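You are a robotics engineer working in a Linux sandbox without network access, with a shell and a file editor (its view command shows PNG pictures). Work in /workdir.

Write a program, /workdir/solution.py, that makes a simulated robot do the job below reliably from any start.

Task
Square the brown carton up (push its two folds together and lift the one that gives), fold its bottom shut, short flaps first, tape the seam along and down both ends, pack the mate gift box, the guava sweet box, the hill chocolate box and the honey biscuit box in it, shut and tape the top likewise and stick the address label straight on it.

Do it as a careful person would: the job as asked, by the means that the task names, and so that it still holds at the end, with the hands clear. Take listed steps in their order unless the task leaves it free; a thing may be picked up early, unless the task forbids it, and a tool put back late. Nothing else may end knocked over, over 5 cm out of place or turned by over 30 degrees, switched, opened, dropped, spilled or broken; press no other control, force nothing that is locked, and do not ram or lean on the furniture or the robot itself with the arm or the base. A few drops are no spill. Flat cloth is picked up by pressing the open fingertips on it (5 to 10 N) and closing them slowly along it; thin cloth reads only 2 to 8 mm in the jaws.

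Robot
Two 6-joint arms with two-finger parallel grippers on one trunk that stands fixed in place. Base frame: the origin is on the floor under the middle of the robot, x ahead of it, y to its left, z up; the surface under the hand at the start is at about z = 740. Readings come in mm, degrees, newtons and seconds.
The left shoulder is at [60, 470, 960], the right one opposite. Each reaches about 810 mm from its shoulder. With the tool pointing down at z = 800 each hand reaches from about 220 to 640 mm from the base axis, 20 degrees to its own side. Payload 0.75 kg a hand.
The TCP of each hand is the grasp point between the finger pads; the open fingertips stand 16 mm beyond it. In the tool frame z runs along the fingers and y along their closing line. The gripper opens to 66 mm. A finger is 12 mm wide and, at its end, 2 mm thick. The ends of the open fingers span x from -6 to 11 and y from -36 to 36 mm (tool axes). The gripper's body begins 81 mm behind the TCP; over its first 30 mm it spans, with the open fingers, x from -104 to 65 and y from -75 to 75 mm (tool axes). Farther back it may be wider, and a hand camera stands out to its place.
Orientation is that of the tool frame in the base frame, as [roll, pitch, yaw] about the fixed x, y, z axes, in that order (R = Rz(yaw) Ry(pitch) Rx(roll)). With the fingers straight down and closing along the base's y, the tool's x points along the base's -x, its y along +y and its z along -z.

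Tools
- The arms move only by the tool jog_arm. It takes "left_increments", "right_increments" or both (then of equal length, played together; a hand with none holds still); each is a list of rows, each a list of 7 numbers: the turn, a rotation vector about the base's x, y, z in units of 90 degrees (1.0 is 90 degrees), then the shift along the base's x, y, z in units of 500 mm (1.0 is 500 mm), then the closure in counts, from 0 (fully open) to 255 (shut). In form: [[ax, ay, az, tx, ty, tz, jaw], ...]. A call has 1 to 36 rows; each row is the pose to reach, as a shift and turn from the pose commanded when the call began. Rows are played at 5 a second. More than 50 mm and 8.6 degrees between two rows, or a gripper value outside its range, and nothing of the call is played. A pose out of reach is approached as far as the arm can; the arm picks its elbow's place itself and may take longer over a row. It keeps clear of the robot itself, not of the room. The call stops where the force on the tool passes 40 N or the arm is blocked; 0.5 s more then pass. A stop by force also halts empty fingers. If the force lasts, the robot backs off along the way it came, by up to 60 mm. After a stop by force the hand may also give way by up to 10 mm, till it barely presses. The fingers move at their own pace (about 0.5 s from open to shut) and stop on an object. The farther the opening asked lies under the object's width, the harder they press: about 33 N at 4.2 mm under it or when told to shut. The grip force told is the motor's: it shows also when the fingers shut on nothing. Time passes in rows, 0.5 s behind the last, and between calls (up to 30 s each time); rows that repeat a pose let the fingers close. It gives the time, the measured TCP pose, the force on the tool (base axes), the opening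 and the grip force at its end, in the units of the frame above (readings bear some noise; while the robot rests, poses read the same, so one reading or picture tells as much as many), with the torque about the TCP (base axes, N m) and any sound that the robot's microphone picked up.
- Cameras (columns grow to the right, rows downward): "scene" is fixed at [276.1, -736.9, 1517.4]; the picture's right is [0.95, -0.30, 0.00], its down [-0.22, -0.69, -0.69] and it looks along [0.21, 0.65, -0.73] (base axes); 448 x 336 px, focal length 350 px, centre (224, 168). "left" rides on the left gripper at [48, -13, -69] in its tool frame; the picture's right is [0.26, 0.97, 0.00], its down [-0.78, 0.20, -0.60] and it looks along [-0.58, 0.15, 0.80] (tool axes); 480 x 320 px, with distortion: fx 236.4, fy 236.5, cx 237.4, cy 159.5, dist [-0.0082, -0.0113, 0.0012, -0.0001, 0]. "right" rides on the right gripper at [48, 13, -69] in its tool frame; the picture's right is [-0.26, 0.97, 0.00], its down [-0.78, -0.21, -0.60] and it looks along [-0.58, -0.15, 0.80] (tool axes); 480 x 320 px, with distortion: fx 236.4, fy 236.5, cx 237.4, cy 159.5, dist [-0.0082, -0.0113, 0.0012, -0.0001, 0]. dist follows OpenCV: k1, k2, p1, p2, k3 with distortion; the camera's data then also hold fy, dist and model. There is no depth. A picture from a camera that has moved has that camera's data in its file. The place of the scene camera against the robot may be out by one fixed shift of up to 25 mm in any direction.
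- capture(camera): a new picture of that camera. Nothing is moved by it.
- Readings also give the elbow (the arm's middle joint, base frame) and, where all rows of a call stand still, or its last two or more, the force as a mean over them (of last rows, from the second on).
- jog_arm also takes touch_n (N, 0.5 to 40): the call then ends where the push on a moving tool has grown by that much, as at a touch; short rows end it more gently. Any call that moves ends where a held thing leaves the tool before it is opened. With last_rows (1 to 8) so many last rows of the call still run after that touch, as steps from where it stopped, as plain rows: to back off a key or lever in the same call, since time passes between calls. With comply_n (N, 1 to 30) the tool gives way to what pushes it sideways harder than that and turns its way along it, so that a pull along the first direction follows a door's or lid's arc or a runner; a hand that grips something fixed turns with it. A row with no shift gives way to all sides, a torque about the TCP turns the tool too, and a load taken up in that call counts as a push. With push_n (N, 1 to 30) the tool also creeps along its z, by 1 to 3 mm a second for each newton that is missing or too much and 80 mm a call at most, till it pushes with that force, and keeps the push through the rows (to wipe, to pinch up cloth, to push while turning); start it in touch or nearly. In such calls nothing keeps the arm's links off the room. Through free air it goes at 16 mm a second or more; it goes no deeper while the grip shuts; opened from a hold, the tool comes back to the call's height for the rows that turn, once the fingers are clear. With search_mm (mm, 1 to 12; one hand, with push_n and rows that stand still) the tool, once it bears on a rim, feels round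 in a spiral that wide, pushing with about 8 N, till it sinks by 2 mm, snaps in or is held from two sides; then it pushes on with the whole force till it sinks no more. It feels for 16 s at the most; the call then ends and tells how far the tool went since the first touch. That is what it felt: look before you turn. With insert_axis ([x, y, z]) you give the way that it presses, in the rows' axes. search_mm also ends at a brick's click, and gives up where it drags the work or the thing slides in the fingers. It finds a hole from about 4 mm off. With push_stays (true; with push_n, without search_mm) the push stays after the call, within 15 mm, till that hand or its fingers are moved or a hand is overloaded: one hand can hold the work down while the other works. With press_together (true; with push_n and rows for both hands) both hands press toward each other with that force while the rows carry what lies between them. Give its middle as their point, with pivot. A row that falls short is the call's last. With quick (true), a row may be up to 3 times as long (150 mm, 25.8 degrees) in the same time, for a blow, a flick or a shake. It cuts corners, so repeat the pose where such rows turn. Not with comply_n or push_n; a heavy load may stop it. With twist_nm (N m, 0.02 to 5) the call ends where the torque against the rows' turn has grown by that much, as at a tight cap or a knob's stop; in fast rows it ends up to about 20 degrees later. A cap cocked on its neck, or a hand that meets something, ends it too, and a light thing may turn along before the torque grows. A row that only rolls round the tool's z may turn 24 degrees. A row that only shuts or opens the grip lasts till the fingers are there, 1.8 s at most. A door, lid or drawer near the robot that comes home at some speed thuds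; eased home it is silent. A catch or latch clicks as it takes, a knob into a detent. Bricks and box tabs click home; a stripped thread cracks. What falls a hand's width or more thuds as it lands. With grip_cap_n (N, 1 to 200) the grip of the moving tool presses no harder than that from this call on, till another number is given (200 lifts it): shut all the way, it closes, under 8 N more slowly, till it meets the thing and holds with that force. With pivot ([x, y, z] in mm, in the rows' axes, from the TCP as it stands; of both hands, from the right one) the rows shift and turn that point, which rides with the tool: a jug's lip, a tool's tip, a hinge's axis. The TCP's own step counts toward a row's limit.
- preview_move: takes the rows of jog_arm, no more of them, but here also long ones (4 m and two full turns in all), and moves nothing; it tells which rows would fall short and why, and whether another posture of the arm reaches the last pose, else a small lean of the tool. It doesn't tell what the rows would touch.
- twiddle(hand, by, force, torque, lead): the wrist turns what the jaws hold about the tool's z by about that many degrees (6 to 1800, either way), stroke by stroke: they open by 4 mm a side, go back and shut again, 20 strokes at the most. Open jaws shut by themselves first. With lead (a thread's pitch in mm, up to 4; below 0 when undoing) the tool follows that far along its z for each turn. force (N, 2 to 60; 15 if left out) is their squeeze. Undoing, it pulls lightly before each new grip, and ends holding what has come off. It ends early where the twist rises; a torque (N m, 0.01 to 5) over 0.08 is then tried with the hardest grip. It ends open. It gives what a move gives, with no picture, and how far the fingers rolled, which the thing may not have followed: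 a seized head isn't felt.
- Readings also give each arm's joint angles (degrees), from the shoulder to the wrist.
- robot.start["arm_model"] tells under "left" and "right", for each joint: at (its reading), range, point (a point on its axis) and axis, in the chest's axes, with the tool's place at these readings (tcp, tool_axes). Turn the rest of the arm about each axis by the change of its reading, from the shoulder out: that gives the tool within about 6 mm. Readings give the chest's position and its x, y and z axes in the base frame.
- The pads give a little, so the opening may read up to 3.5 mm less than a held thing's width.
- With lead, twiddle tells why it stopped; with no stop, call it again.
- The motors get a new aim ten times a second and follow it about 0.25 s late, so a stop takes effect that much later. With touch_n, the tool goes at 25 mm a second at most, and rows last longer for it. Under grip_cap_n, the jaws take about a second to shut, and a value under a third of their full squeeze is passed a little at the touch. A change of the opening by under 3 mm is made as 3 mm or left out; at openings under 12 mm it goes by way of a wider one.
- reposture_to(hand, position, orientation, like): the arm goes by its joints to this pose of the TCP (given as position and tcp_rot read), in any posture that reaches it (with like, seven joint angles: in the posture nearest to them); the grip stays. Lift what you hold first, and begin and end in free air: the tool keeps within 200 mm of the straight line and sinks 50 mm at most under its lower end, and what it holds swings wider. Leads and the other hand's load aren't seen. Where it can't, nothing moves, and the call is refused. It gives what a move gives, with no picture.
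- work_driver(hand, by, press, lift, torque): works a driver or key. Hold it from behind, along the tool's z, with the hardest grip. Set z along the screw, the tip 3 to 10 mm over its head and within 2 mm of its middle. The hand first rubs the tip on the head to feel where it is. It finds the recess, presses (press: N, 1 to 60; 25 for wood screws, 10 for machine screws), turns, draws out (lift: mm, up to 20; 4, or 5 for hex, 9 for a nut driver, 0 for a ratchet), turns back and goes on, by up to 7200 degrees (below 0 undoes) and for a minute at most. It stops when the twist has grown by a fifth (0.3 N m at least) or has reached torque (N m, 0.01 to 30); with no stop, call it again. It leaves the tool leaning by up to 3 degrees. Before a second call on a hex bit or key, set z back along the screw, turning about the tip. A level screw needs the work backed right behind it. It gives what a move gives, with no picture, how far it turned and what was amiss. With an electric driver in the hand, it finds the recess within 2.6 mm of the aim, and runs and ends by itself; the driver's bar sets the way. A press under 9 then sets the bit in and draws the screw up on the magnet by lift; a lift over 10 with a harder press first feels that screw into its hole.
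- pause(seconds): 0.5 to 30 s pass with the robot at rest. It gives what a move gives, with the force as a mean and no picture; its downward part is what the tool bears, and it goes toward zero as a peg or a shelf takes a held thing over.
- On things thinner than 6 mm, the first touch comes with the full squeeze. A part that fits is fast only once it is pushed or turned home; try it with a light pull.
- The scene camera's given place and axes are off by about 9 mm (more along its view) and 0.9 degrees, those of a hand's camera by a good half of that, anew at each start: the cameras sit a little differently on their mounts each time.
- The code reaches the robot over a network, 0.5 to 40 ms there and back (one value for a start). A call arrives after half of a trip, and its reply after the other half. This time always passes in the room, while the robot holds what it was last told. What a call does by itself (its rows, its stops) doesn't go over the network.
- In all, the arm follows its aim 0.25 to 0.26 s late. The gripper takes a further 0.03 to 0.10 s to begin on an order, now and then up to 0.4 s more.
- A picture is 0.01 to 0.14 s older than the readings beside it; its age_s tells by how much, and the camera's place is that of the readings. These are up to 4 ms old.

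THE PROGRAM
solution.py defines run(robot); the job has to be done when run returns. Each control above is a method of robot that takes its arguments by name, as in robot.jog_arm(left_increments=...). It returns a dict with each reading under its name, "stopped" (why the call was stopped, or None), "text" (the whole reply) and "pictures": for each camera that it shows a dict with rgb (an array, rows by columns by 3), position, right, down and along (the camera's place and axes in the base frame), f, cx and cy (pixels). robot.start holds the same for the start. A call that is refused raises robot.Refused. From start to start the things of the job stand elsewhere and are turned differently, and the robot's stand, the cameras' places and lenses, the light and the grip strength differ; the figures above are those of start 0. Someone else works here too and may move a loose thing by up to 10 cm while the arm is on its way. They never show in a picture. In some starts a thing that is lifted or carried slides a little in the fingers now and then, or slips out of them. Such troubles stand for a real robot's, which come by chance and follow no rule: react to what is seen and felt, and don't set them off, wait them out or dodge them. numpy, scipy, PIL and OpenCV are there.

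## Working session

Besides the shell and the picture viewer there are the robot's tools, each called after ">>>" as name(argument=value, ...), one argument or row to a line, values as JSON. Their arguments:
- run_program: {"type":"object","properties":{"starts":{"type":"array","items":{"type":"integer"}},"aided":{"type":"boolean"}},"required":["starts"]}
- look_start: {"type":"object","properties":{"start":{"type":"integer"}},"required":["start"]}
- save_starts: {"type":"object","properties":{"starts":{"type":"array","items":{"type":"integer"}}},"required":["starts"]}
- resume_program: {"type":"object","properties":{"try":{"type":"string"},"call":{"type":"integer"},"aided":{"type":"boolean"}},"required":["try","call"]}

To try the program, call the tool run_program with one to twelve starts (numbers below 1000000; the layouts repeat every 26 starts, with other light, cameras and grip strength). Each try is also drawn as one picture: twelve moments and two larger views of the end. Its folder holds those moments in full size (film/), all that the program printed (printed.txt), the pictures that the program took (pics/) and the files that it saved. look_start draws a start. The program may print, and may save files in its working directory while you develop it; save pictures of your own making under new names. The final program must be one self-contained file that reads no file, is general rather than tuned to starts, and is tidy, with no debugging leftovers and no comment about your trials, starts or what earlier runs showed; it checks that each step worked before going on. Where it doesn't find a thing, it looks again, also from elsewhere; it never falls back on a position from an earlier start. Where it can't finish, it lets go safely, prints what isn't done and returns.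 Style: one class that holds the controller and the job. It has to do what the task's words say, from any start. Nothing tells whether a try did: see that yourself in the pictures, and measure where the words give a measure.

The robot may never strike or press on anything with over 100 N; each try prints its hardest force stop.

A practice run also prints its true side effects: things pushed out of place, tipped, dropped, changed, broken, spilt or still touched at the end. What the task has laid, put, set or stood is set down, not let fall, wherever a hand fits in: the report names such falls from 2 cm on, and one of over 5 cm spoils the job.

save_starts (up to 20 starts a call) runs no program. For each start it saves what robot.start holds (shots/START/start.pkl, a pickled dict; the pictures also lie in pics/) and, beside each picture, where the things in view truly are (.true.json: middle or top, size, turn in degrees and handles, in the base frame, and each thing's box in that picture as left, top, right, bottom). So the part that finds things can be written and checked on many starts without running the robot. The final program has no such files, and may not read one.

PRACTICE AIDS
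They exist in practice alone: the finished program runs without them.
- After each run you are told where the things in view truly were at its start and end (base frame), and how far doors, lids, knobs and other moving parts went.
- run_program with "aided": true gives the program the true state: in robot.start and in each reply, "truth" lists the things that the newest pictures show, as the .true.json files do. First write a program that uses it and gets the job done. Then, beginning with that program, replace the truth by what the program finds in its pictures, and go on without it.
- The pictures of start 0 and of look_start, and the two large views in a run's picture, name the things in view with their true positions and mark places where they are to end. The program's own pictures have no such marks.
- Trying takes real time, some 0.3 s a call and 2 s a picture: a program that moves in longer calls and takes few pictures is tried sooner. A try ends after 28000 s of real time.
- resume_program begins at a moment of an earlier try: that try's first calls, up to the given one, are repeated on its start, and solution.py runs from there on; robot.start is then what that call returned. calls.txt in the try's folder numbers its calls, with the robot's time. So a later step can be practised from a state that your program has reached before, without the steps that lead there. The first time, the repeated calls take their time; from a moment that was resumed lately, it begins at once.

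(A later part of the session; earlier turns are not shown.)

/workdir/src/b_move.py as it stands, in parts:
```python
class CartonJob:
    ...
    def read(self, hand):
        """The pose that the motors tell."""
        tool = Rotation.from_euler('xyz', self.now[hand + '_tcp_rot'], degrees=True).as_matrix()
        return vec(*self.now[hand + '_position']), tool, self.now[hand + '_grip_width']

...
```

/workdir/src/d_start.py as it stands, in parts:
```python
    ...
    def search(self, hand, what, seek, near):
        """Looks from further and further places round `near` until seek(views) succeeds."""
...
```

```bash
cd /workdir; cat > tf.py <<'E'
import sys,glob,re,numpy as np
V=lambda s:np.array(s.replace(',',' ').split(),float)
a=sys.argv[1].split('_'); L=open(glob.glob('runs/%s_start%s/log.txt'%tuple(a))[0]).read().split('\n')
al=np.array([-np.sin(np.radians(67)),np.cos(np.radians(67))]); ac=np.array([al[1],-al[0]]); B=np.array([al,ac])
for i,l in enumerate(L):
    m=re.match(r'#(\d+) t\d+ (\S+) rows',l)
    if not m or not int(sys.argv[2])<=int(m[1])<=int(sys.argv[3]): continue
    blk=re.split(r'#\d+ t',' '.join(L[i+1:i+6]))[0]
    c=re.search(r'front \[([^]]*)\] (-?[\d.]+) \S+ back wall \[([^]]*)\]',blk); o=np.array([372 if len(sys.argv)<5 else 392,-90])
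    s='%s %-20s'%(m[1],re.sub(r':\d+','',m[2].split('>')[-1 if 'follow' not in m[2] and 'travel' not in m[2] else -2])[:18])
    for h,t,g in re.findall(r'\| ([lr]) tips \[([^]]*)\] lag \[([^]]*)\]',l):
        t,g=V(t),V(g); s+=' %s %4.0f %4.0f %4.0f (%3.0f %3.0f %3.0f)'%(h,*(B@(t[:2]-o)),t[2],*(B@g[:2]),g[2])
    if c: d=V(c[1])-V(c[3]); s+=' | C %.0f %.0f y%.0f'%(*(B@((V(c[1])+V(c[3]))[:2]/2-o)),float(c[2])%180-90)
    s+=' '+' '.join(re.findall(r'\b(?:[fblr]%sf|bw) -?\d+'%('b' if len(sys.argv)<5 else 't'),blk)[:5])
    f=re.search(r'find_card:\d+ \[[^]]*\] -> (\[[^]]*\]).*?agree (\S+)',blk); print(s,'STOP'*('stop' in l))
    for f in re.findall(r'find_card:\d+ \[[^]]*\] -> (\[[^]]*\]).*?agree (\S+)',' '.join(x for x in L[i+1:i+14] if 'fit' in x))[-1:] if 'overview' in m[2] else []: print('     seen',re.sub(' +',' ',f[0]),f[1])
E
python3 tf.py 104_38 76 168; python3 tf.py 104_37 92 112
```

```text
76 stand_up             r   55  -80 1038 (  1  -2   0) | C 1 3 y66 bbf 0 bw 108 fbf 0 lbf -0 rbf -0 
77 overview             l  151  240 1120 ( -1  -1  -2) r  -56 -243 1111 (  2  -0   1) | C 1 3 y66 bbf 0 bw 108 fbf 0 lbf -0 rbf -0 
     seen [366.2 -80.4 66.9 -19.9 0. 0.8 -5. 0. ] 0.88
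80 fold_short_flaps     l  130   10 1033 ( -1   1   1) r -105  -15 1032 (  1  -3   3) | C 1 3 y66 bbf 0 bw 108 fbf 0 lbf -0 rbf -0 
81 fold_short_flaps     l  136   -4  982 ( -0  -1   6) r -110   -5  988 (  1  -1   0) | C 1 3 y66 bbf 0 bw 108 fbf 0 lbf -0 rbf -0 
82 fold_short_flaps     l  135   -4  982 ( -0  -1   7) r -110   -5  985 (  1  -0   4) | C 5 2 y65 bbf 0 bw 108 fbf 0 lbf 0 rbf -0 
83 fold_short_flaps     l  123  -13  986 ( -1   1   3) r -120  -11  987 ( -3  -1   2) | C -2 -4 y65 bbf 0 bw 87 fbf 0 lbf 0 rbf -1 
84 wipe_short_flaps     l  113  -14  987 ( -4   2   1) r -112  -12  986 (  3   0   2) | C -4 -4 y67 bbf 0 bw 93 fbf 0 lbf 4 rbf 4 
85 wipe_short_flaps     l  104  -18  988 ( -7   6  -1) r -103  -14  986 (  5   2   1) | C -3 -8 y67 bbf 0 bw 96 fbf 0 lbf 10 rbf 10 
86 wipe_short_flaps     l   93  -19  984 ( -6   7   0) r  -95  -15  985 (  8   3  -1) | C -3 -8 y67 bbf 0 bw 96 fbf 0 lbf 14 rbf 20 
87 wipe_short_flaps     l   81  -18  981 ( -7   6  -1) r  -80  -14  982 (  5   2  -2) | C -2 -7 y67 bbf -1 bw 96 fbf -1 lbf 28 rbf 30 
88 wipe_short_flaps     l   66  -14  974 ( -3   1   0) r  -67  -13  975 (  3   1  -1) | C -3 -5 y65 bbf -2 bw 95 fbf -2 lbf 45 rbf 46 
89 wipe_short_flaps     l   53  -12  966 (  1  -1  -1) r  -58  -12  967 (  4   1  -2) | C -3 -4 y64 bbf -3 bw 94 fbf -3 lbf 61 rbf 61 
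90 wipe_short_flaps     l   45   -8  954 (  7  -4  -2) r  -52  -12  954 ( -0   1  -3) | C -2 -2 y64 bbf -2 bw 93 fbf -2 lbf 79 rbf 77 
91 wipe_short_flaps     l   44   -4  941 ( 11  -8  -6) r  -45   -9  933 (-10  -3   1) | C 2 1 y63 bbf -2 bw 92 fbf -2 lbf 100 rbf 88 
92 wipe_short_flaps     l   48   -3  924 ( 12  -9  -2) r  -47   -7  922 (-12  -5   1) | C 1 2 y63 bbf -2 bw 92 fbf -2 lbf 107 rbf 98 
93 trap_short_flaps     l   68   -9  919 (  4  -3  -5) r   -4    2  907 (  4  -2  -2) | C 2 1 y64 bbf -2 bw 92 fbf -2 lbf 112 rbf 98 
94 settle               r   -2   -0  905 (  2   0  -1) | C 2 0 y64 bbf -2 bw 92 fbf -2 lbf 112 rbf 98 
95 trap_short_flaps     l   92   72 1041 (  2  -0   2) | C 3 -0 y64 bbf -2 bw 92 fbf -2 lbf 112 rbf 82 
96 trap_short_flaps     l   92    9 1007 (  1  -0 -30) | C 3 -6 y64 bbf -4 bw 93 fbf 38 lbf 112 rbf 83 
97 trap_short_flaps     l   90   -6 1000 (  2   3 -36) | C 3 -15 y64 bbf -5 bw 93 fbf 42 lbf 112 rbf 84 
98 trap_short_flaps     l   93   27 1044 (  1   1   5) r  -14   -3 1032 ( -0   3   5) | C 2 -13 y66 bbf -1 bw 92 fbf 16 lbf 88 rbf 74 
99 overview             l  151  240 1114 (  0  -1   3) r  -57 -241 1107 (  3  -2   5) | C 2 -13 y66 bbf -1 bw 92 fbf 16 lbf 88 rbf 74 
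     seen [362.1 -93.1 65.1 -0.9 55. 55. 14.4 2.7] 0.81
102 fold_long_flaps      l   92  -16 1010 ( -3   1   4) r  -73  -20 1009 (  0  -1   4) | C 2 -13 y66 bbf -1 bw 92 fbf 16 lbf 88 rbf 74 
103 wipe_short_flaps     l   96  -15  982 ( -1  -0   3) r  -79  -22  983 (  1  -0   1) | C 2 -13 y66 bbf -1 bw 92 fbf 16 lbf 88 rbf 74 
104 wipe_short_flaps     l   82  -16  980 (  1   0   0) r  -65  -22  978 ( -1   1   2) | C 2 -13 y66 bbf -1 bw 92 fbf 16 lbf 88 rbf 74 
105 wipe_short_flaps     l   71  -17  972 ( -0   0   2) r  -54  -21  974 ( -1   0   0) | C 2 -13 y66 bbf -1 bw 92 fbf 16 lbf 88 rbf 74 
106 wipe_short_flaps     l   63  -17  963 ( -0   0   1) r  -47  -21  965 (  2   0  -0) | C 2 -13 y66 bbf -1 bw 92 fbf 16 lbf 88 rbf 74 
107 wipe_short_flaps     l   61  -17  954 ( -1   0  -3) r  -43  -20  951 ( -0  -0   0) | C 2 -14 y66 bbf -1 bw 92 fbf 16 lbf 88 rbf 74 
108 wipe_short_flaps     l   61  -16  944 (  3  -1  -9) r  -44  -20  937 ( -3  -0  -2) | C 3 -11 y66 bbf -2 bw 92 fbf 16 lbf 96 rbf 84 
109 wipe_short_flaps     l   64  -14  925 (  4  -2  -2) r  -47  -19  924 ( -4  -2  -2) | C 2 -10 y66 bbf -2 bw 92 fbf 16 lbf 105 rbf 100 
110 trap_short_flaps     l   80  -13  919 (  5  -3  -5) r   11   -5  904 (  2  -1  -0) | C 8 -7 y67 bbf -2 bw 92 fbf 16 lbf 107 rbf 99 
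111 trap_short_flaps     l  103   70 1043 (  1  -1   1) | C 8 -7 y67 bbf -2 bw 92 fbf 16 lbf 106 rbf 98 
112 trap_short_flaps     l  100   15  978 (  5  -9  -1) | C 3 -15 y73 bbf -2 bw 92 fbf 52 lbf 107 rbf 98 
113 trap_short_flaps     l   95    6  978 (  9 -12 -14) | C -3 -19 y75 bbf -2 bw 91 fbf 52 lbf 108 rbf 99 
114 trap_short_flaps     r   -1  -79 1040 (  1   1   5) | C -12 -24 y-88 bbf -1 bw 92 fbf 32 lbf 88 rbf 82 
115 fold_long_flaps      l   99  -15  903 (  0   0   0) r   -8  -71 1038 (  0   0  -0) | C -32 -51 y-83 bbf 15 bw 90 fbf 17 lbf 82 rbf 82 STOP
116 fold_long_flaps      r  -40  -37 1030 (  0   0   0) | C -43 -19 y-73 bbf 16 bw 90 fbf 18 lbf 82 rbf 82 STOP
117 overview             l  152  238 1116 ( -1   1   2) r  -47 -242 1110 ( -7  -1   2) | C -99 -93 y-79 bbf 5 bw 90 fbf 18 lbf 82 rbf 82 
     seen [ 425.9 -201.4 102. -1.3 55. 55. 20. -0. ] 0.76
120 push_back            l  -15   31  949 (  2   1  -1) r -174 -198  947 (  2   3   0) | C -99 -93 y-79 bbf 5 bw 90 fbf 18 lbf 82 rbf 82 
121 push_back            l  -29    6  908 ( -1   2   0) r -157 -173  909 (  1   2  -1) | C -99 -93 y-79 bbf 5 bw 90 fbf 18 lbf 82 rbf 82 
123 push_back            l  -96   94  929 (  5  -9 -20) r  -97  -96  907 (  5   5   2) | C -45 -6 y68 bbf 5 bw 90 fbf 18 lbf 82 rbf 82 
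124 push_back            l  -86  130  983 ( -8   8 -15) r  -95 -141  966 (  2   2   2) | C -45 -8 y68 bbf 5 bw 90 fbf 18 lbf 82 rbf 82 
125 overview             l  155  227 1119 ( -4  11  -1) r  -56 -244 1112 (  1   1  -0) | C -45 -8 y68 bbf 5 bw 90 fbf 18 lbf 82 rbf 82 
     seen [ 409.2 -104.2 65.9 2. 55. 54. 16.6 9.3] 0.73
128 fold_long_flaps      l   42   -8 1012 ( -1  -1   1) r -121  -14 1013 (  1   2   1) | C -45 -8 y68 bbf 5 bw 90 fbf 18 lbf 82 rbf 82 
129 wipe_short_flaps     l   47   -6  985 ( -0  -2  -0) r -127  -14  985 (  2   2  -0) | C -45 -8 y68 bbf 5 bw 90 fbf 18 lbf 82 rbf 82 
130 wipe_short_flaps     l   35   -9  979 (  0  -0   2) r -115  -12  980 (  1   0  -0) | C -45 -8 y68 bbf 5 bw 90 fbf 18 lbf 82 rbf 82 
131 wipe_short_flaps     l   22   -9  973 (  1  -1   1) r -100   -9  975 ( -2  -2  -1) | C -45 -8 y68 bbf 5 bw 90 fbf 18 lbf 82 rbf 82 
132 wipe_short_flaps     l   15  -10  963 ( -0   0   2) r  -94  -11  965 (  0  -0   0) | C -45 -8 y68 bbf 5 bw 90 fbf 18 lbf 82 rbf 82 
133 wipe_short_flaps     l   10   -9  959 (  3  -1  -8) r  -92  -12  952 (  0   0  -1) | C -45 -8 y68 bbf 5 bw 90 fbf 18 lbf 82 rbf 82 
134 wipe_short_flaps     l   18  -13  949 ( -3   4 -14) r  -91  -10  937 ( -4  -2  -2) | C -46 -8 y67 bbf 1 bw 92 fbf 20 lbf 95 rbf 78 
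135 wipe_short_flaps     l   22  -12  918 ( -2   3   4) r  -95   -9  923 ( -4  -2  -1) | C -47 -8 y67 bbf 3 bw 92 fbf 20 lbf 105 rbf 109 
136 trap_short_flaps     l   34   -6  917 (  3  -3  -3) r  -35    3  907 ( -0  -2  -3) | C -40 -4 y66 bbf 3 bw 92 fbf 20 lbf 104 rbf 101 
137 settle               r  -34    2  905 ( -1  -0  -1) | C -40 -6 y66 bbf 3 bw 92 fbf 20 lbf 105 rbf 102 
138 trap_short_flaps     l   57   78 1044 (  1  -3  -0) | C -40 -6 y66 bbf 3 bw 92 fbf 20 lbf 106 rbf 103 
139 trap_short_flaps     l   52   22  978 (  6 -10  -2) | C -45 -12 y69 bbf 3 bw 92 fbf 51 lbf 106 rbf 102 
140 trap_short_flaps     l   48   15  978 (  9 -14 -15) | C -49 -16 y71 bbf 3 bw 92 fbf 51 lbf 107 rbf 103 
141 trap_short_flaps     r  -49  -69 1040 (  1  -1   5) | C -60 -21 y88 bbf 3 bw 92 fbf 32 lbf 88 rbf 82 
142 fold_long_flaps      l   43  -10  958 (  0   0   0) r  -60  -59 1035 (  0   0  -0) | C -78 -41 y-88 bbf 24 bw 90 fbf 25 lbf 84 rbf 84 STOP
143 fold_long_flaps      r  -42   -9 1033 ( -8   1   6) | C -84 -26 y-83 bbf 44 bw 90 fbf 32 lbf 87 rbf 87 
144 overview             l  151  237 1115 ( -1   1   3) r  -49 -243 1107 ( -5   0   5) | C -90 -28 y-82 bbf 44 bw 90 fbf 27 lbf 87 rbf 87 
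     seen [ 441.5 -138.6 95.5 1.5 88. 88. 27.8 42.8] 0.67
147 push_back            l  -20  104  948 (  1  -1  -1) r -149 -140  948 (  0  -0  -0) | C -90 -28 y-82 bbf 44 bw 90 fbf 27 lbf 87 rbf 87 
148 push_back            l  -31   78  907 ( -1  -0   0) r -134 -115  910 ( -1   0  -2) | C -90 -28 y-82 bbf 44 bw 90 fbf 27 lbf 87 rbf 87 
149 push_back            l  -84   95  930 (  5 -10 -22) r  -84  -95  909 (  2   4  -0) | C -82 -4 y67 bbf 44 bw 90 fbf 27 lbf 87 rbf 87 
150 push_back            l  -82  138  951 (  0   0   0) r  -83 -140  966 (  0   0  -0) | C -82 -4 y67 bbf 44 bw 90 fbf 27 lbf 87 rbf 87 
151 overview             l  149  239 1116 (  1  -0   2) r  -54 -241 1119 ( -0  -2  -7) | C -82 -4 y67 bbf 44 bw 90 fbf 27 lbf 87 rbf 87 
     seen [ 444.8 -112. 66. 1.7 88. 88. 27.7 42.2] 0.68
154 fold_long_flaps      l   23   80 1065 ( -1   1   1) | C -82 -4 y67 bbf 44 bw 90 fbf 27 lbf 87 rbf 87 
156 fold_long_flaps      l   23   18 1036 ( -1   1   3) | C -115 -59 y88 bbf 44 bw 90 fbf 27 lbf 87 rbf 87 
157 overview             l  150  237 1117 (  1   2   1) r  -56 -243 1116 (  1   0  -4) | C -115 -59 y88 bbf 44 bw 90 fbf 27 lbf 87 rbf 87 
     seen [ 453.6 -170.6 85.5 1.6 88. 88. 31.4 29.3] 0.56
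160 push_back            l  -61   85  947 ( -1  -1   1) r -154 -176  949 ( -0  -1  -1) | C -115 -59 y88 bbf 44 bw 90 fbf 27 lbf 87 rbf 87 
161 push_back            l  -70   56  908 ( -2   1  -0) r -145 -152  910 (  0   2  -2) | C -115 -59 y88 bbf 44 bw 90 fbf 27 lbf 87 rbf 87 
164 push_back            l -107   95  924 (  1 -10 -15) r -114  -98  905 (  7   7   3) | C -94 -7 y70 bbf 44 bw 90 fbf 27 lbf 87 rbf 87 
165 push_back            l  -96  126  978 (-14  13 -10) r -107 -140  966 ( -1   2   1) | C -94 -8 y70 bbf 44 bw 90 fbf 27 lbf 87 rbf 87 
166 overview             l  162  223 1116 (-11  14   2) r  -55 -243 1112 (  0   0  -0) | C -94 -8 y70 bbf 44 bw 90 fbf 27 lbf 87 rbf 87 
     seen [ 457.4 -117.2 71.2 -0.8 88. 88. 28.9 40.4] 0.71
92 fold_short_flaps     l  133   -2  989 (  2  -2   0) r -109   -9  988 (  1   1   1) | C 11 7 y67 bbf 0 bw 105 fbf 0 lbf 0 rbf -0 
93 fold_short_flaps     l  135   -2  985 (  1  -2   4) r -108   -9  986 (  0   1   3) | C 11 7 y67 bbf 0 bw 105 fbf 0 lbf 0 rbf 0 
94 fold_short_flaps     l  122  -11  985 ( -0  -1   4) r -121  -12  987 ( -1  -0   2) | C 1 2 y68 bbf 0 bw 89 fbf 0 lbf 0 rbf 0 
95 wipe_short_flaps     l  112  -13  986 ( -3   1   2) r -112  -14  987 (  3   2   1) | C 0 0 y68 bbf 0 bw 93 fbf 0 lbf 6 rbf 4 
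96 wipe_short_flaps     l  102  -16  986 ( -5   4   0) r -104  -15  987 (  6   2   0) | C -2 -2 y68 bbf 0 bw 95 fbf 0 lbf 12 rbf 10 
97 wipe_short_flaps     l   92  -18  984 ( -6   6   1) r  -95  -14  986 (  8   2  -1) | C -3 -3 y68 bbf 0 bw 97 fbf -0 lbf 18 rbf 17 
98 wipe_short_flaps     l   82  -19  982 ( -7   7  -2) r  -80  -12  981 (  5   0  -1) | C -3 -3 y68 bbf -1 bw 97 fbf -2 lbf 32 rbf 26 
99 wipe_short_flaps     l   66  -16  976 ( -3   4  -2) r  -68  -13  975 (  5   1  -1) | C -4 -2 y67 bbf -3 bw 96 fbf -3 lbf 46 rbf 43 
100 wipe_short_flaps     l   52  -12  968 (  2  -1  -3) r  -56  -13  966 (  2   1  -1) | C -4 0 y66 bbf -3 bw 94 fbf -3 lbf 62 rbf 60 
101 wipe_short_flaps     l   45   -7  956 (  7  -6  -5) r  -48  -10  952 ( -4  -1  -2) | C -5 3 y65 bbf -2 bw 93 fbf -2 lbf 78 rbf 76 
102 wipe_short_flaps     l   45   -4  937 (  9  -8  -2) r  -45   -9  934 (-10  -3   1) | C -4 4 y65 bbf -2 bw 92 fbf -2 lbf 94 rbf 94 
103 wipe_short_flaps     l   49   -3  921 ( 10  -9   1) r  -46   -9  922 (-14  -3   0) | C -4 4 y65 bbf -2 bw 92 fbf -2 lbf 100 rbf 106 
104 trap_short_flaps     l   68   -8  918 (  5  -4  -4) r    2    1  904 ( -1  -1  -0) | C -4 3 y65 bbf -2 bw 92 fbf -2 lbf 99 rbf 103 
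105 trap_short_flaps     l   96   70 1042 ( -0   2   2) | C -4 3 y65 bbf -2 bw 92 fbf -2 lbf 98 rbf 103 
106 trap_short_flaps     l   96    4  998 ( -2   5 -21) | C -4 3 y65 bbf -2 bw 92 fbf 48 lbf 98 rbf 102 
107 trap_short_flaps     l   94   -6  983 ( -1   4 -19) | C -4 4 y66 bbf -2 bw 92 fbf 59 lbf 97 rbf 103 
108 trap_short_flaps     r  -14  -71 1042 ( -0  -1   3) | C -4 5 y66 bbf -2 bw 92 fbf 60 lbf 89 rbf 87 
109 fold_long_flaps      l   96   10 1033 ( -1  -0   6) r  -15   -7  987 (  1  -2  -9) | C -4 -0 y66 bbf 53 bw 92 fbf 46 lbf 89 rbf 89 
110 fold_long_flaps      r  -14  -10 1035 (  0   0   4) | C -4 3 y66 bbf 46 bw 92 fbf 46 lbf 89 rbf 89 
111 overview             l  152  236 1114 ( -1   3   4) r  -54 -242 1110 ( -1  -0   2) | C -4 3 y66 bbf 46 bw 92 fbf 46 lbf 89 rbf 89 
     seen [376. -89. 65.4 -1.2 88. 88. 45.3 44.8] 0.87
```

```bash
cd /workdir; cat > tr11.py <<'E'
import sys,glob,re,numpy as np
np.set_printoptions(precision=1,suppress=True,linewidth=200)
V=lambda s:np.array(s.replace(',',' ').split(),float)
R=[]
for run in sys.argv[1:]:
  for d in sorted(glob.glob('runs/%s_start*'%run)):
    L=open(d+'/log.txt').read().split('\n'); first=None
    for i,l in enumerate(L):
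        if 'sighted' not in l: continue
        second='roll_along' in L[i-1]
        g,p=map(V,re.findall(r'\[([^]]*)\]',L[i-2])[:2]); m=V(re.findall(r'\[([^]]*)\]',L[i-1])[1]); ac=np.array([np.cos(np.radians(p[2])),np.sin(np.radians(p[2]))]); al=np.array([-ac[1],ac[0]])
        x=-80 if second else -165
        a0=np.array([np.cos(np.radians(g[2])),np.sin(np.radians(g[2]))])
        cart=(p-g)[:2]@a0-x*np.radians(p[2]-g[2])   # seam at roller, in believed frame
        k=next(k for k in range(i,0,-1) if '| r tips' in L[k])
        T=[re.search(r'roller \[([^]]*)\] tilt \S+ skew \[([^]]*)\] read \[([^]]*)\]',L[k]) for k in range(k,i) if 'roller [' in L[k]]
        if not T: first=None; continue
        t=T[0]; row=[cart,-m[2],m[3],V(t[1])[1]-V(t[3])[1],V(t[2])[1],p[2]-g[2],float(L[i-2].split('agree')[1]),float(L[i-1].split('agree')[1])]
        if not second: first=row
        elif first: R.append(first+row); print(d[5:].replace('start',''),'1st seam %3.0f gun %3.0f sw %4.1f true %3.0f sk %4.1f yaw %4.1f ag %.2f %.2f | 2nd seam %3.0f gun %3.0f sw %4.1f true %3.0f sk %4.1f yaw %4.1f ag %.2f %.2f'%tuple(first+row)) if len(R)%3==0 else 0
R=np.array(R); f=lambda n,x:print(n,'%.1f sd %.1f'%(np.median(x),1.48*np.median(np.abs(x-np.median(x)))))
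f('seam 1st-2nd',R[:,0]-R[:,8]); f('gun-true 1st',R[:,1]-R[:,3]); f('gun-true 2nd',R[:,9]-R[:,11]); f('(gun-true) 1st-2nd',R[:,1]-R[:,3]-R[:,9]+R[:,11]); f('true 2nd-1st',R[:,11]-R[:,3]); f('gun 2nd-1st',R[:,9]-R[:,1]); f('sw+sk 1st',R[:,2]+R[:,4]); f('sw+sk 2nd',R[:,10]+R[:,12])
print(np.corrcoef([R[:,9]-R[:,1],R[:,11]-R[:,3],R[:,10]-R[:,2],R[:,12]-R[:,4]]))
E
python3 tr11.py 104 102; grep -n -A32 "def fit" src/c_see.py; grep -n -B1 -A16 "def find_card" src/e_open.py
```

```text
104_27 1st seam  -1 gun  -5 sw  0.6 true  -6 sk  2.1 yaw  0.3 ag 0.69 0.54 | 2nd seam  -5 gun -27 sw -6.1 true -16 sk  2.9 yaw  0.0 ag 0.78 0.31
104_28 1st seam   1 gun   3 sw  1.8 true   8 sk -0.8 yaw  0.7 ag 0.69 0.50 | 2nd seam  -1 gun  -2 sw  1.1 true  -2 sk  0.2 yaw  0.3 ag 0.66 0.41
104_29 1st seam   8 gun   8 sw  2.6 true  10 sk -0.6 yaw  2.0 ag 0.61 0.71 | 2nd seam   2 gun   4 sw  1.4 true   7 sk -2.2 yaw  1.4 ag 0.57 0.31
104_29 1st seam   1 gun   6 sw  1.7 true   8 sk -0.6 yaw  0.1 ag 0.64 0.59 | 2nd seam   1 gun  -6 sw -1.1 true  -1 sk -0.0 yaw  0.1 ag 0.59 0.58
104_32 1st seam  -1 gun  16 sw  4.6 true  19 sk -2.1 yaw  1.1 ag 0.59 0.66 | 2nd seam  -4 gun   6 sw  2.7 true   4 sk  0.4 yaw  0.9 ag 0.71 0.46
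104_32 1st seam  -4 gun   1 sw  1.5 true   4 sk  0.6 yaw  0.4 ag 0.90 0.58 | 2nd seam  -5 gun -12 sw -1.0 true -10 sk  2.6 yaw  0.4 ag 0.87 0.50
104_33 1st seam  -4 gun   9 sw  2.6 true  13 sk -0.8 yaw -0.4 ag 0.57 0.69 | 2nd seam  -2 gun   1 sw  1.4 true   4 sk -0.9 yaw  0.1 ag 0.54 0.47
104_33 1st seam  -2 gun   6 sw  2.7 true  12 sk -0.9 yaw  0.3 ag 0.67 0.54 | 2nd seam  -3 gun -12 sw -2.7 true  -3 sk  0.8 yaw  0.8 ag 0.71 0.42
104_34 1st seam   8 gun   2 sw  0.7 true  -2 sk  1.0 yaw  0.9 ag 0.89 0.54 | 2nd seam   4 gun -17 sw -3.4 true -17 sk  3.4 yaw  0.5 ag 0.82 0.63
104_34 1st seam   6 gun   4 sw  0.7 true   1 sk  0.3 yaw  0.1 ag 0.83 0.42 | 2nd seam   6 gun -12 sw -2.8 true -13 sk  2.1 yaw  0.2 ag 0.82 0.60
104_35 1st seam   7 gun   7 sw  2.5 true   4 sk -0.6 yaw  1.3 ag 0.57 0.43 | 2nd seam   4 gun   4 sw  3.0 true  -0 sk -1.4 yaw  0.6 ag 0.72 0.39
104_37 1st seam  -1 gun   9 sw  2.7 true  11 sk -0.5 yaw  0.9 ag 0.86 0.52 | 2nd seam  -3 gun  10 sw  4.3 true  10 sk -2.2 yaw  0.6 ag 0.87 0.51
104_42 1st seam -10 gun  -9 sw  0.0 true -12 sk  2.1 yaw -1.2 ag 0.48 0.44 | 2nd seam  -7 gun -26 sw -4.7 true -27 sk  5.1 yaw -0.3 ag 0.55 0.56
104_49 1st seam  -2 gun  -1 sw  1.4 true -12 sk  2.0 yaw  0.2 ag 0.43 0.43 | 2nd seam  -2 gun -14 sw -2.5 true -20 sk  2.0 yaw  0.1 ag 0.46 0.47
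104_49 1st seam  -4 gun   2 sw  1.2 true  -4 sk -0.1 yaw  0.2 ag 0.48 0.46 | 2nd seam  -4 gun -10 sw -1.7 true -16 sk  1.4 yaw  0.1 ag 0.47 0.37
102_27 1st seam   2 gun  -0 sw  0.6 true  -0 sk  0.9 yaw -0.1 ag 0.56 0.59 | 2nd seam   3 gun -18 sw -4.1 true -10 sk  2.7 yaw  0.1 ag 0.75 0.51
102_30 1st seam   4 gun  12 sw  0.1 true  26 sk -3.0 yaw  2.7 ag 0.48 0.37 | 2nd seam   0 gun  14 sw  3.4 true  19 sk -2.4 yaw  1.2 ag 0.58 0.53
102_38 1st seam   0 gun  15 sw  2.6 true  12 sk -3.0 yaw  0.0 ag 0.77 0.42 | 2nd seam  -9 gun   9 sw  1.7 true   3 sk -1.5 yaw -2.2 ag 0.85 0.52
102_40 1st seam   7 gun  12 sw  1.5 true  13 sk -1.8 yaw  2.0 ag 0.40 0.60 | 2nd seam   5 gun   9 sw  2.1 true   5 sk -0.8 yaw  1.3 ag 0.45 0.43
102_41 1st seam   7 gun   6 sw  1.7 true  -1 sk -0.2 yaw  2.3 ag 0.56 0.65 | 2nd seam   1 gun  -2 sw  1.0 true -11 sk  0.4 yaw  0.8 ag 0.54 0.58
102_47 1st seam   2 gun   8 sw  1.7 true  -3 sk  0.3 yaw  2.5 ag 0.56 0.37 | 2nd seam  -9 gun   9 sw  2.5 true   1 sk -1.4 yaw  0.1 ag 0.65 0.53
102_49 1st seam  -3 gun  -1 sw  1.2 true  -7 sk  0.8 yaw  0.3 ag 0.49 0.42 | 2nd seam   5 gun  -7 sw -0.5 true -14 sk  1.1 yaw  2.9 ag 0.20 0.59
102_50 1st seam  14 gun   5 sw  1.0 true   0 sk  0.7 yaw  2.6 ag 0.54 0.44 | 2nd seam  16 gun   2 sw  1.4 true -12 sk  2.8 yaw -7.7 ag 0.54 0.36
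seam 1st-2nd 2.8 sd 3.3
gun-true 1st 0.5 sd 5.5
gun-true 2nd 0.1 sd 6.4
(gun-true) 1st-2nd 0.1 sd 3.8
true 2nd-1st -9.7 sd 5.8
gun 2nd-1st -10.5 sd 9.0
sw+sk 1st 1.9 sd 0.9
sw+sk 2nd 0.4 sd 1.5
[[ 1.   0.8  1.  -0.8]
 [ 0.8  1.   0.7 -0.9]
 [ 1.   0.7  1.  -0.7]
 [-0.8 -0.9 -0.7  1. ]]
120:    def fit(self, views, model, guess, spread, reaches=(14, 8, 4, 3), calibrate=False, play=2):
121-        """Fits a model, which gives (colour, quads) pairs, to the outlines in the views.
122-
123-        With `calibrate` the arms' faults are fitted along with it. Returns the values, their
124-        uncertainty, and the share of the outline in view that agrees within `play` pixels."""
125-        n = len(guess)
126-        prior, spread = vec(*guess), vec(*spread)
127-        values = prior.copy()
128-        if calibrate:
129-            prior, spread = np.r_[prior, np.zeros(30)], np.r_[spread, FAULT_SPREAD, FAULT_SPREAD]
130-            values = np.r_[values, self.fault[LEFT], self.fault[RIGHT]]
131-
132-        def faults(v):
133-            return dict(zip(HANDS, v[n:].reshape(2, -1))) if calibrate else self.fault
134-
135-        def misses(v):
136-            parts, fault, out = model(v[:n]), faults(v), []
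137-            for k, m in marks:
138-                quads = parts[k][1]
139-                points = quads[m.face, m.edge] * (1 - m.share) + quads[m.face, (m.edge + 1) % 4] * m.share
140-                out.append(((self.project(m.view, points, fault[m.view.hand]) - m.found) * m.normal).sum(1))
141-            return np.concatenate(out)
142-
143-        for reach in reaches:
144-            marks = [(k, self.edges(view, colour, quads, reach))
145-                     for view in views for k, (colour, quads) in enumerate(model(values[:n]))]
146-            marks = [(k, m) for k, m in marks if m]
147-            if sum(len(m.face) for _, m in marks) < 8:
148-                return values[:n], spread[:n], 0
149-            miss = left = misses(values)
150-            slope = np.array([misses(values + step) - miss for step in np.eye(len(values)) * .02]).T / .02
151-            for scale in (reach, reach / 2, reach / 4, reach / 4):
152-                weighted = slope.T / (1 + (left / scale) ** 2) / EDGE_NOISE ** 2
8-
9:    def find_card(self, views, shape, guesses, strides, spread):
10-        """Fits a model of the carton; looks again from higher up if the views do not bear it out."""
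11-        for rise in (0, 50, 95):
12-            if rise:
13-                self.travel({h: [shifted(self.resting(h), vec(-.3, -SIDE[h] * .5, 1) * rise)] for h in HANDS})
14-                views = [self.look(h) for h in HANDS]
15-            best = None, .5
16-            for guess, share in itertools.product(guesses, (1, 0)):
17-                start = self.cover(views, lambda v: shape(*v), guess, np.multiply(strides, share))
18-                values, _, agree = self.fit(views, lambda v: [('card', shape(*v))], start, spread, (10, 6, 4) if share else (24, 14, 8, 4))
19-                best = max(best, (values, agree), key=lambda fit: fit[1])
20-                if agree > .7:
21-                    break
22-            if best[0] is not None:
23-                return best[0]
24-        raise RuntimeError('the carton is not to be seen as it should be')
25-
```

```bash
cd /workdir; python3 - <<'E'
import glob,re,numpy as np
V=lambda s:np.array(s.replace(',',' ').split(),float)
ac=np.array([np.cos(np.radians(67)),np.sin(np.radians(67))])
R=[]
for d in sorted(glob.glob('runs/10[124]_start*')):
    L=open(d+'/log.txt').read().split('\n')
    K=[i for i,l in enumerate(L) if re.search(r'trap_short_flaps:\d+ rows \d+ \| l tips',l) and '| r' not in l]
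    for a,b in zip(K,K[1:]):
        la,lb=(re.search(r'trap_short_flaps:(\d+)',L[k])[1] for k in (a,b))
        if la==lb and b-a<4:
            g=[V(re.search(r'lag \[([^]]*)\]',L[k])[1]) for k in (a,b)]
            fl=re.findall(r'\b([flr][bt]f) (-?\d+)',L[b+1]); top=float(re.search(r'tips \[.*?(\S+)\s*\]',L[b])[1])<950
            fl={k[0]:int(v) for k,v in fl if k[1]=='bt'[top]}
            R.append((round(g[0][:2]@ac),round(g[0][2]),round(g[1][:2]@ac),round(g[1][2]),fl.get('f',0),fl.get('l',0),fl.get('r',0),d[5:]+'BT'[top]))
A=np.array([r[:7] for r in R]); print(len(A)); print(np.percentile(A,[0,5,25,50,75,95,100],axis=0).round())
for r in R:
    if r[2]<-3 or r[3]<-28 or r[3]>-13 or min(r[5:7])<92: print(r)
E
```

```text
46
[[-10. -30. -14. -36.  42.  96.  84.]
 [  0. -22.  -4. -28.  50.  97.  95.]
 [  3. -19.   0. -19.  57.  99.  98.]
 [  4. -18.   2. -18.  60. 101. 100.]
 [  6. -15.   3. -16.  61. 104. 102.]
 [  7. -11.   4. -14.  64. 108. 104.]
 [  7.  -1.   4. -12.  65. 112. 105.]]
(1, -18, -4, -23, 53, 99, 103, '102_start38T')
(3, -14, 2, -12, 59, 107, 95, '102_start42B')
(3, -18, -3, -30, 51, 102, 100, '102_start47T')
(4, -13, 1, -12, 64, 100, 98, '104_start34T')
(0, -30, 3, -36, 42, 112, 84, '104_start38B')
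(-9, -1, -12, -14, 52, 108, 99, '104_start38B')
(-10, -2, -14, -15, 51, 107, 103, '104_start38B')
```

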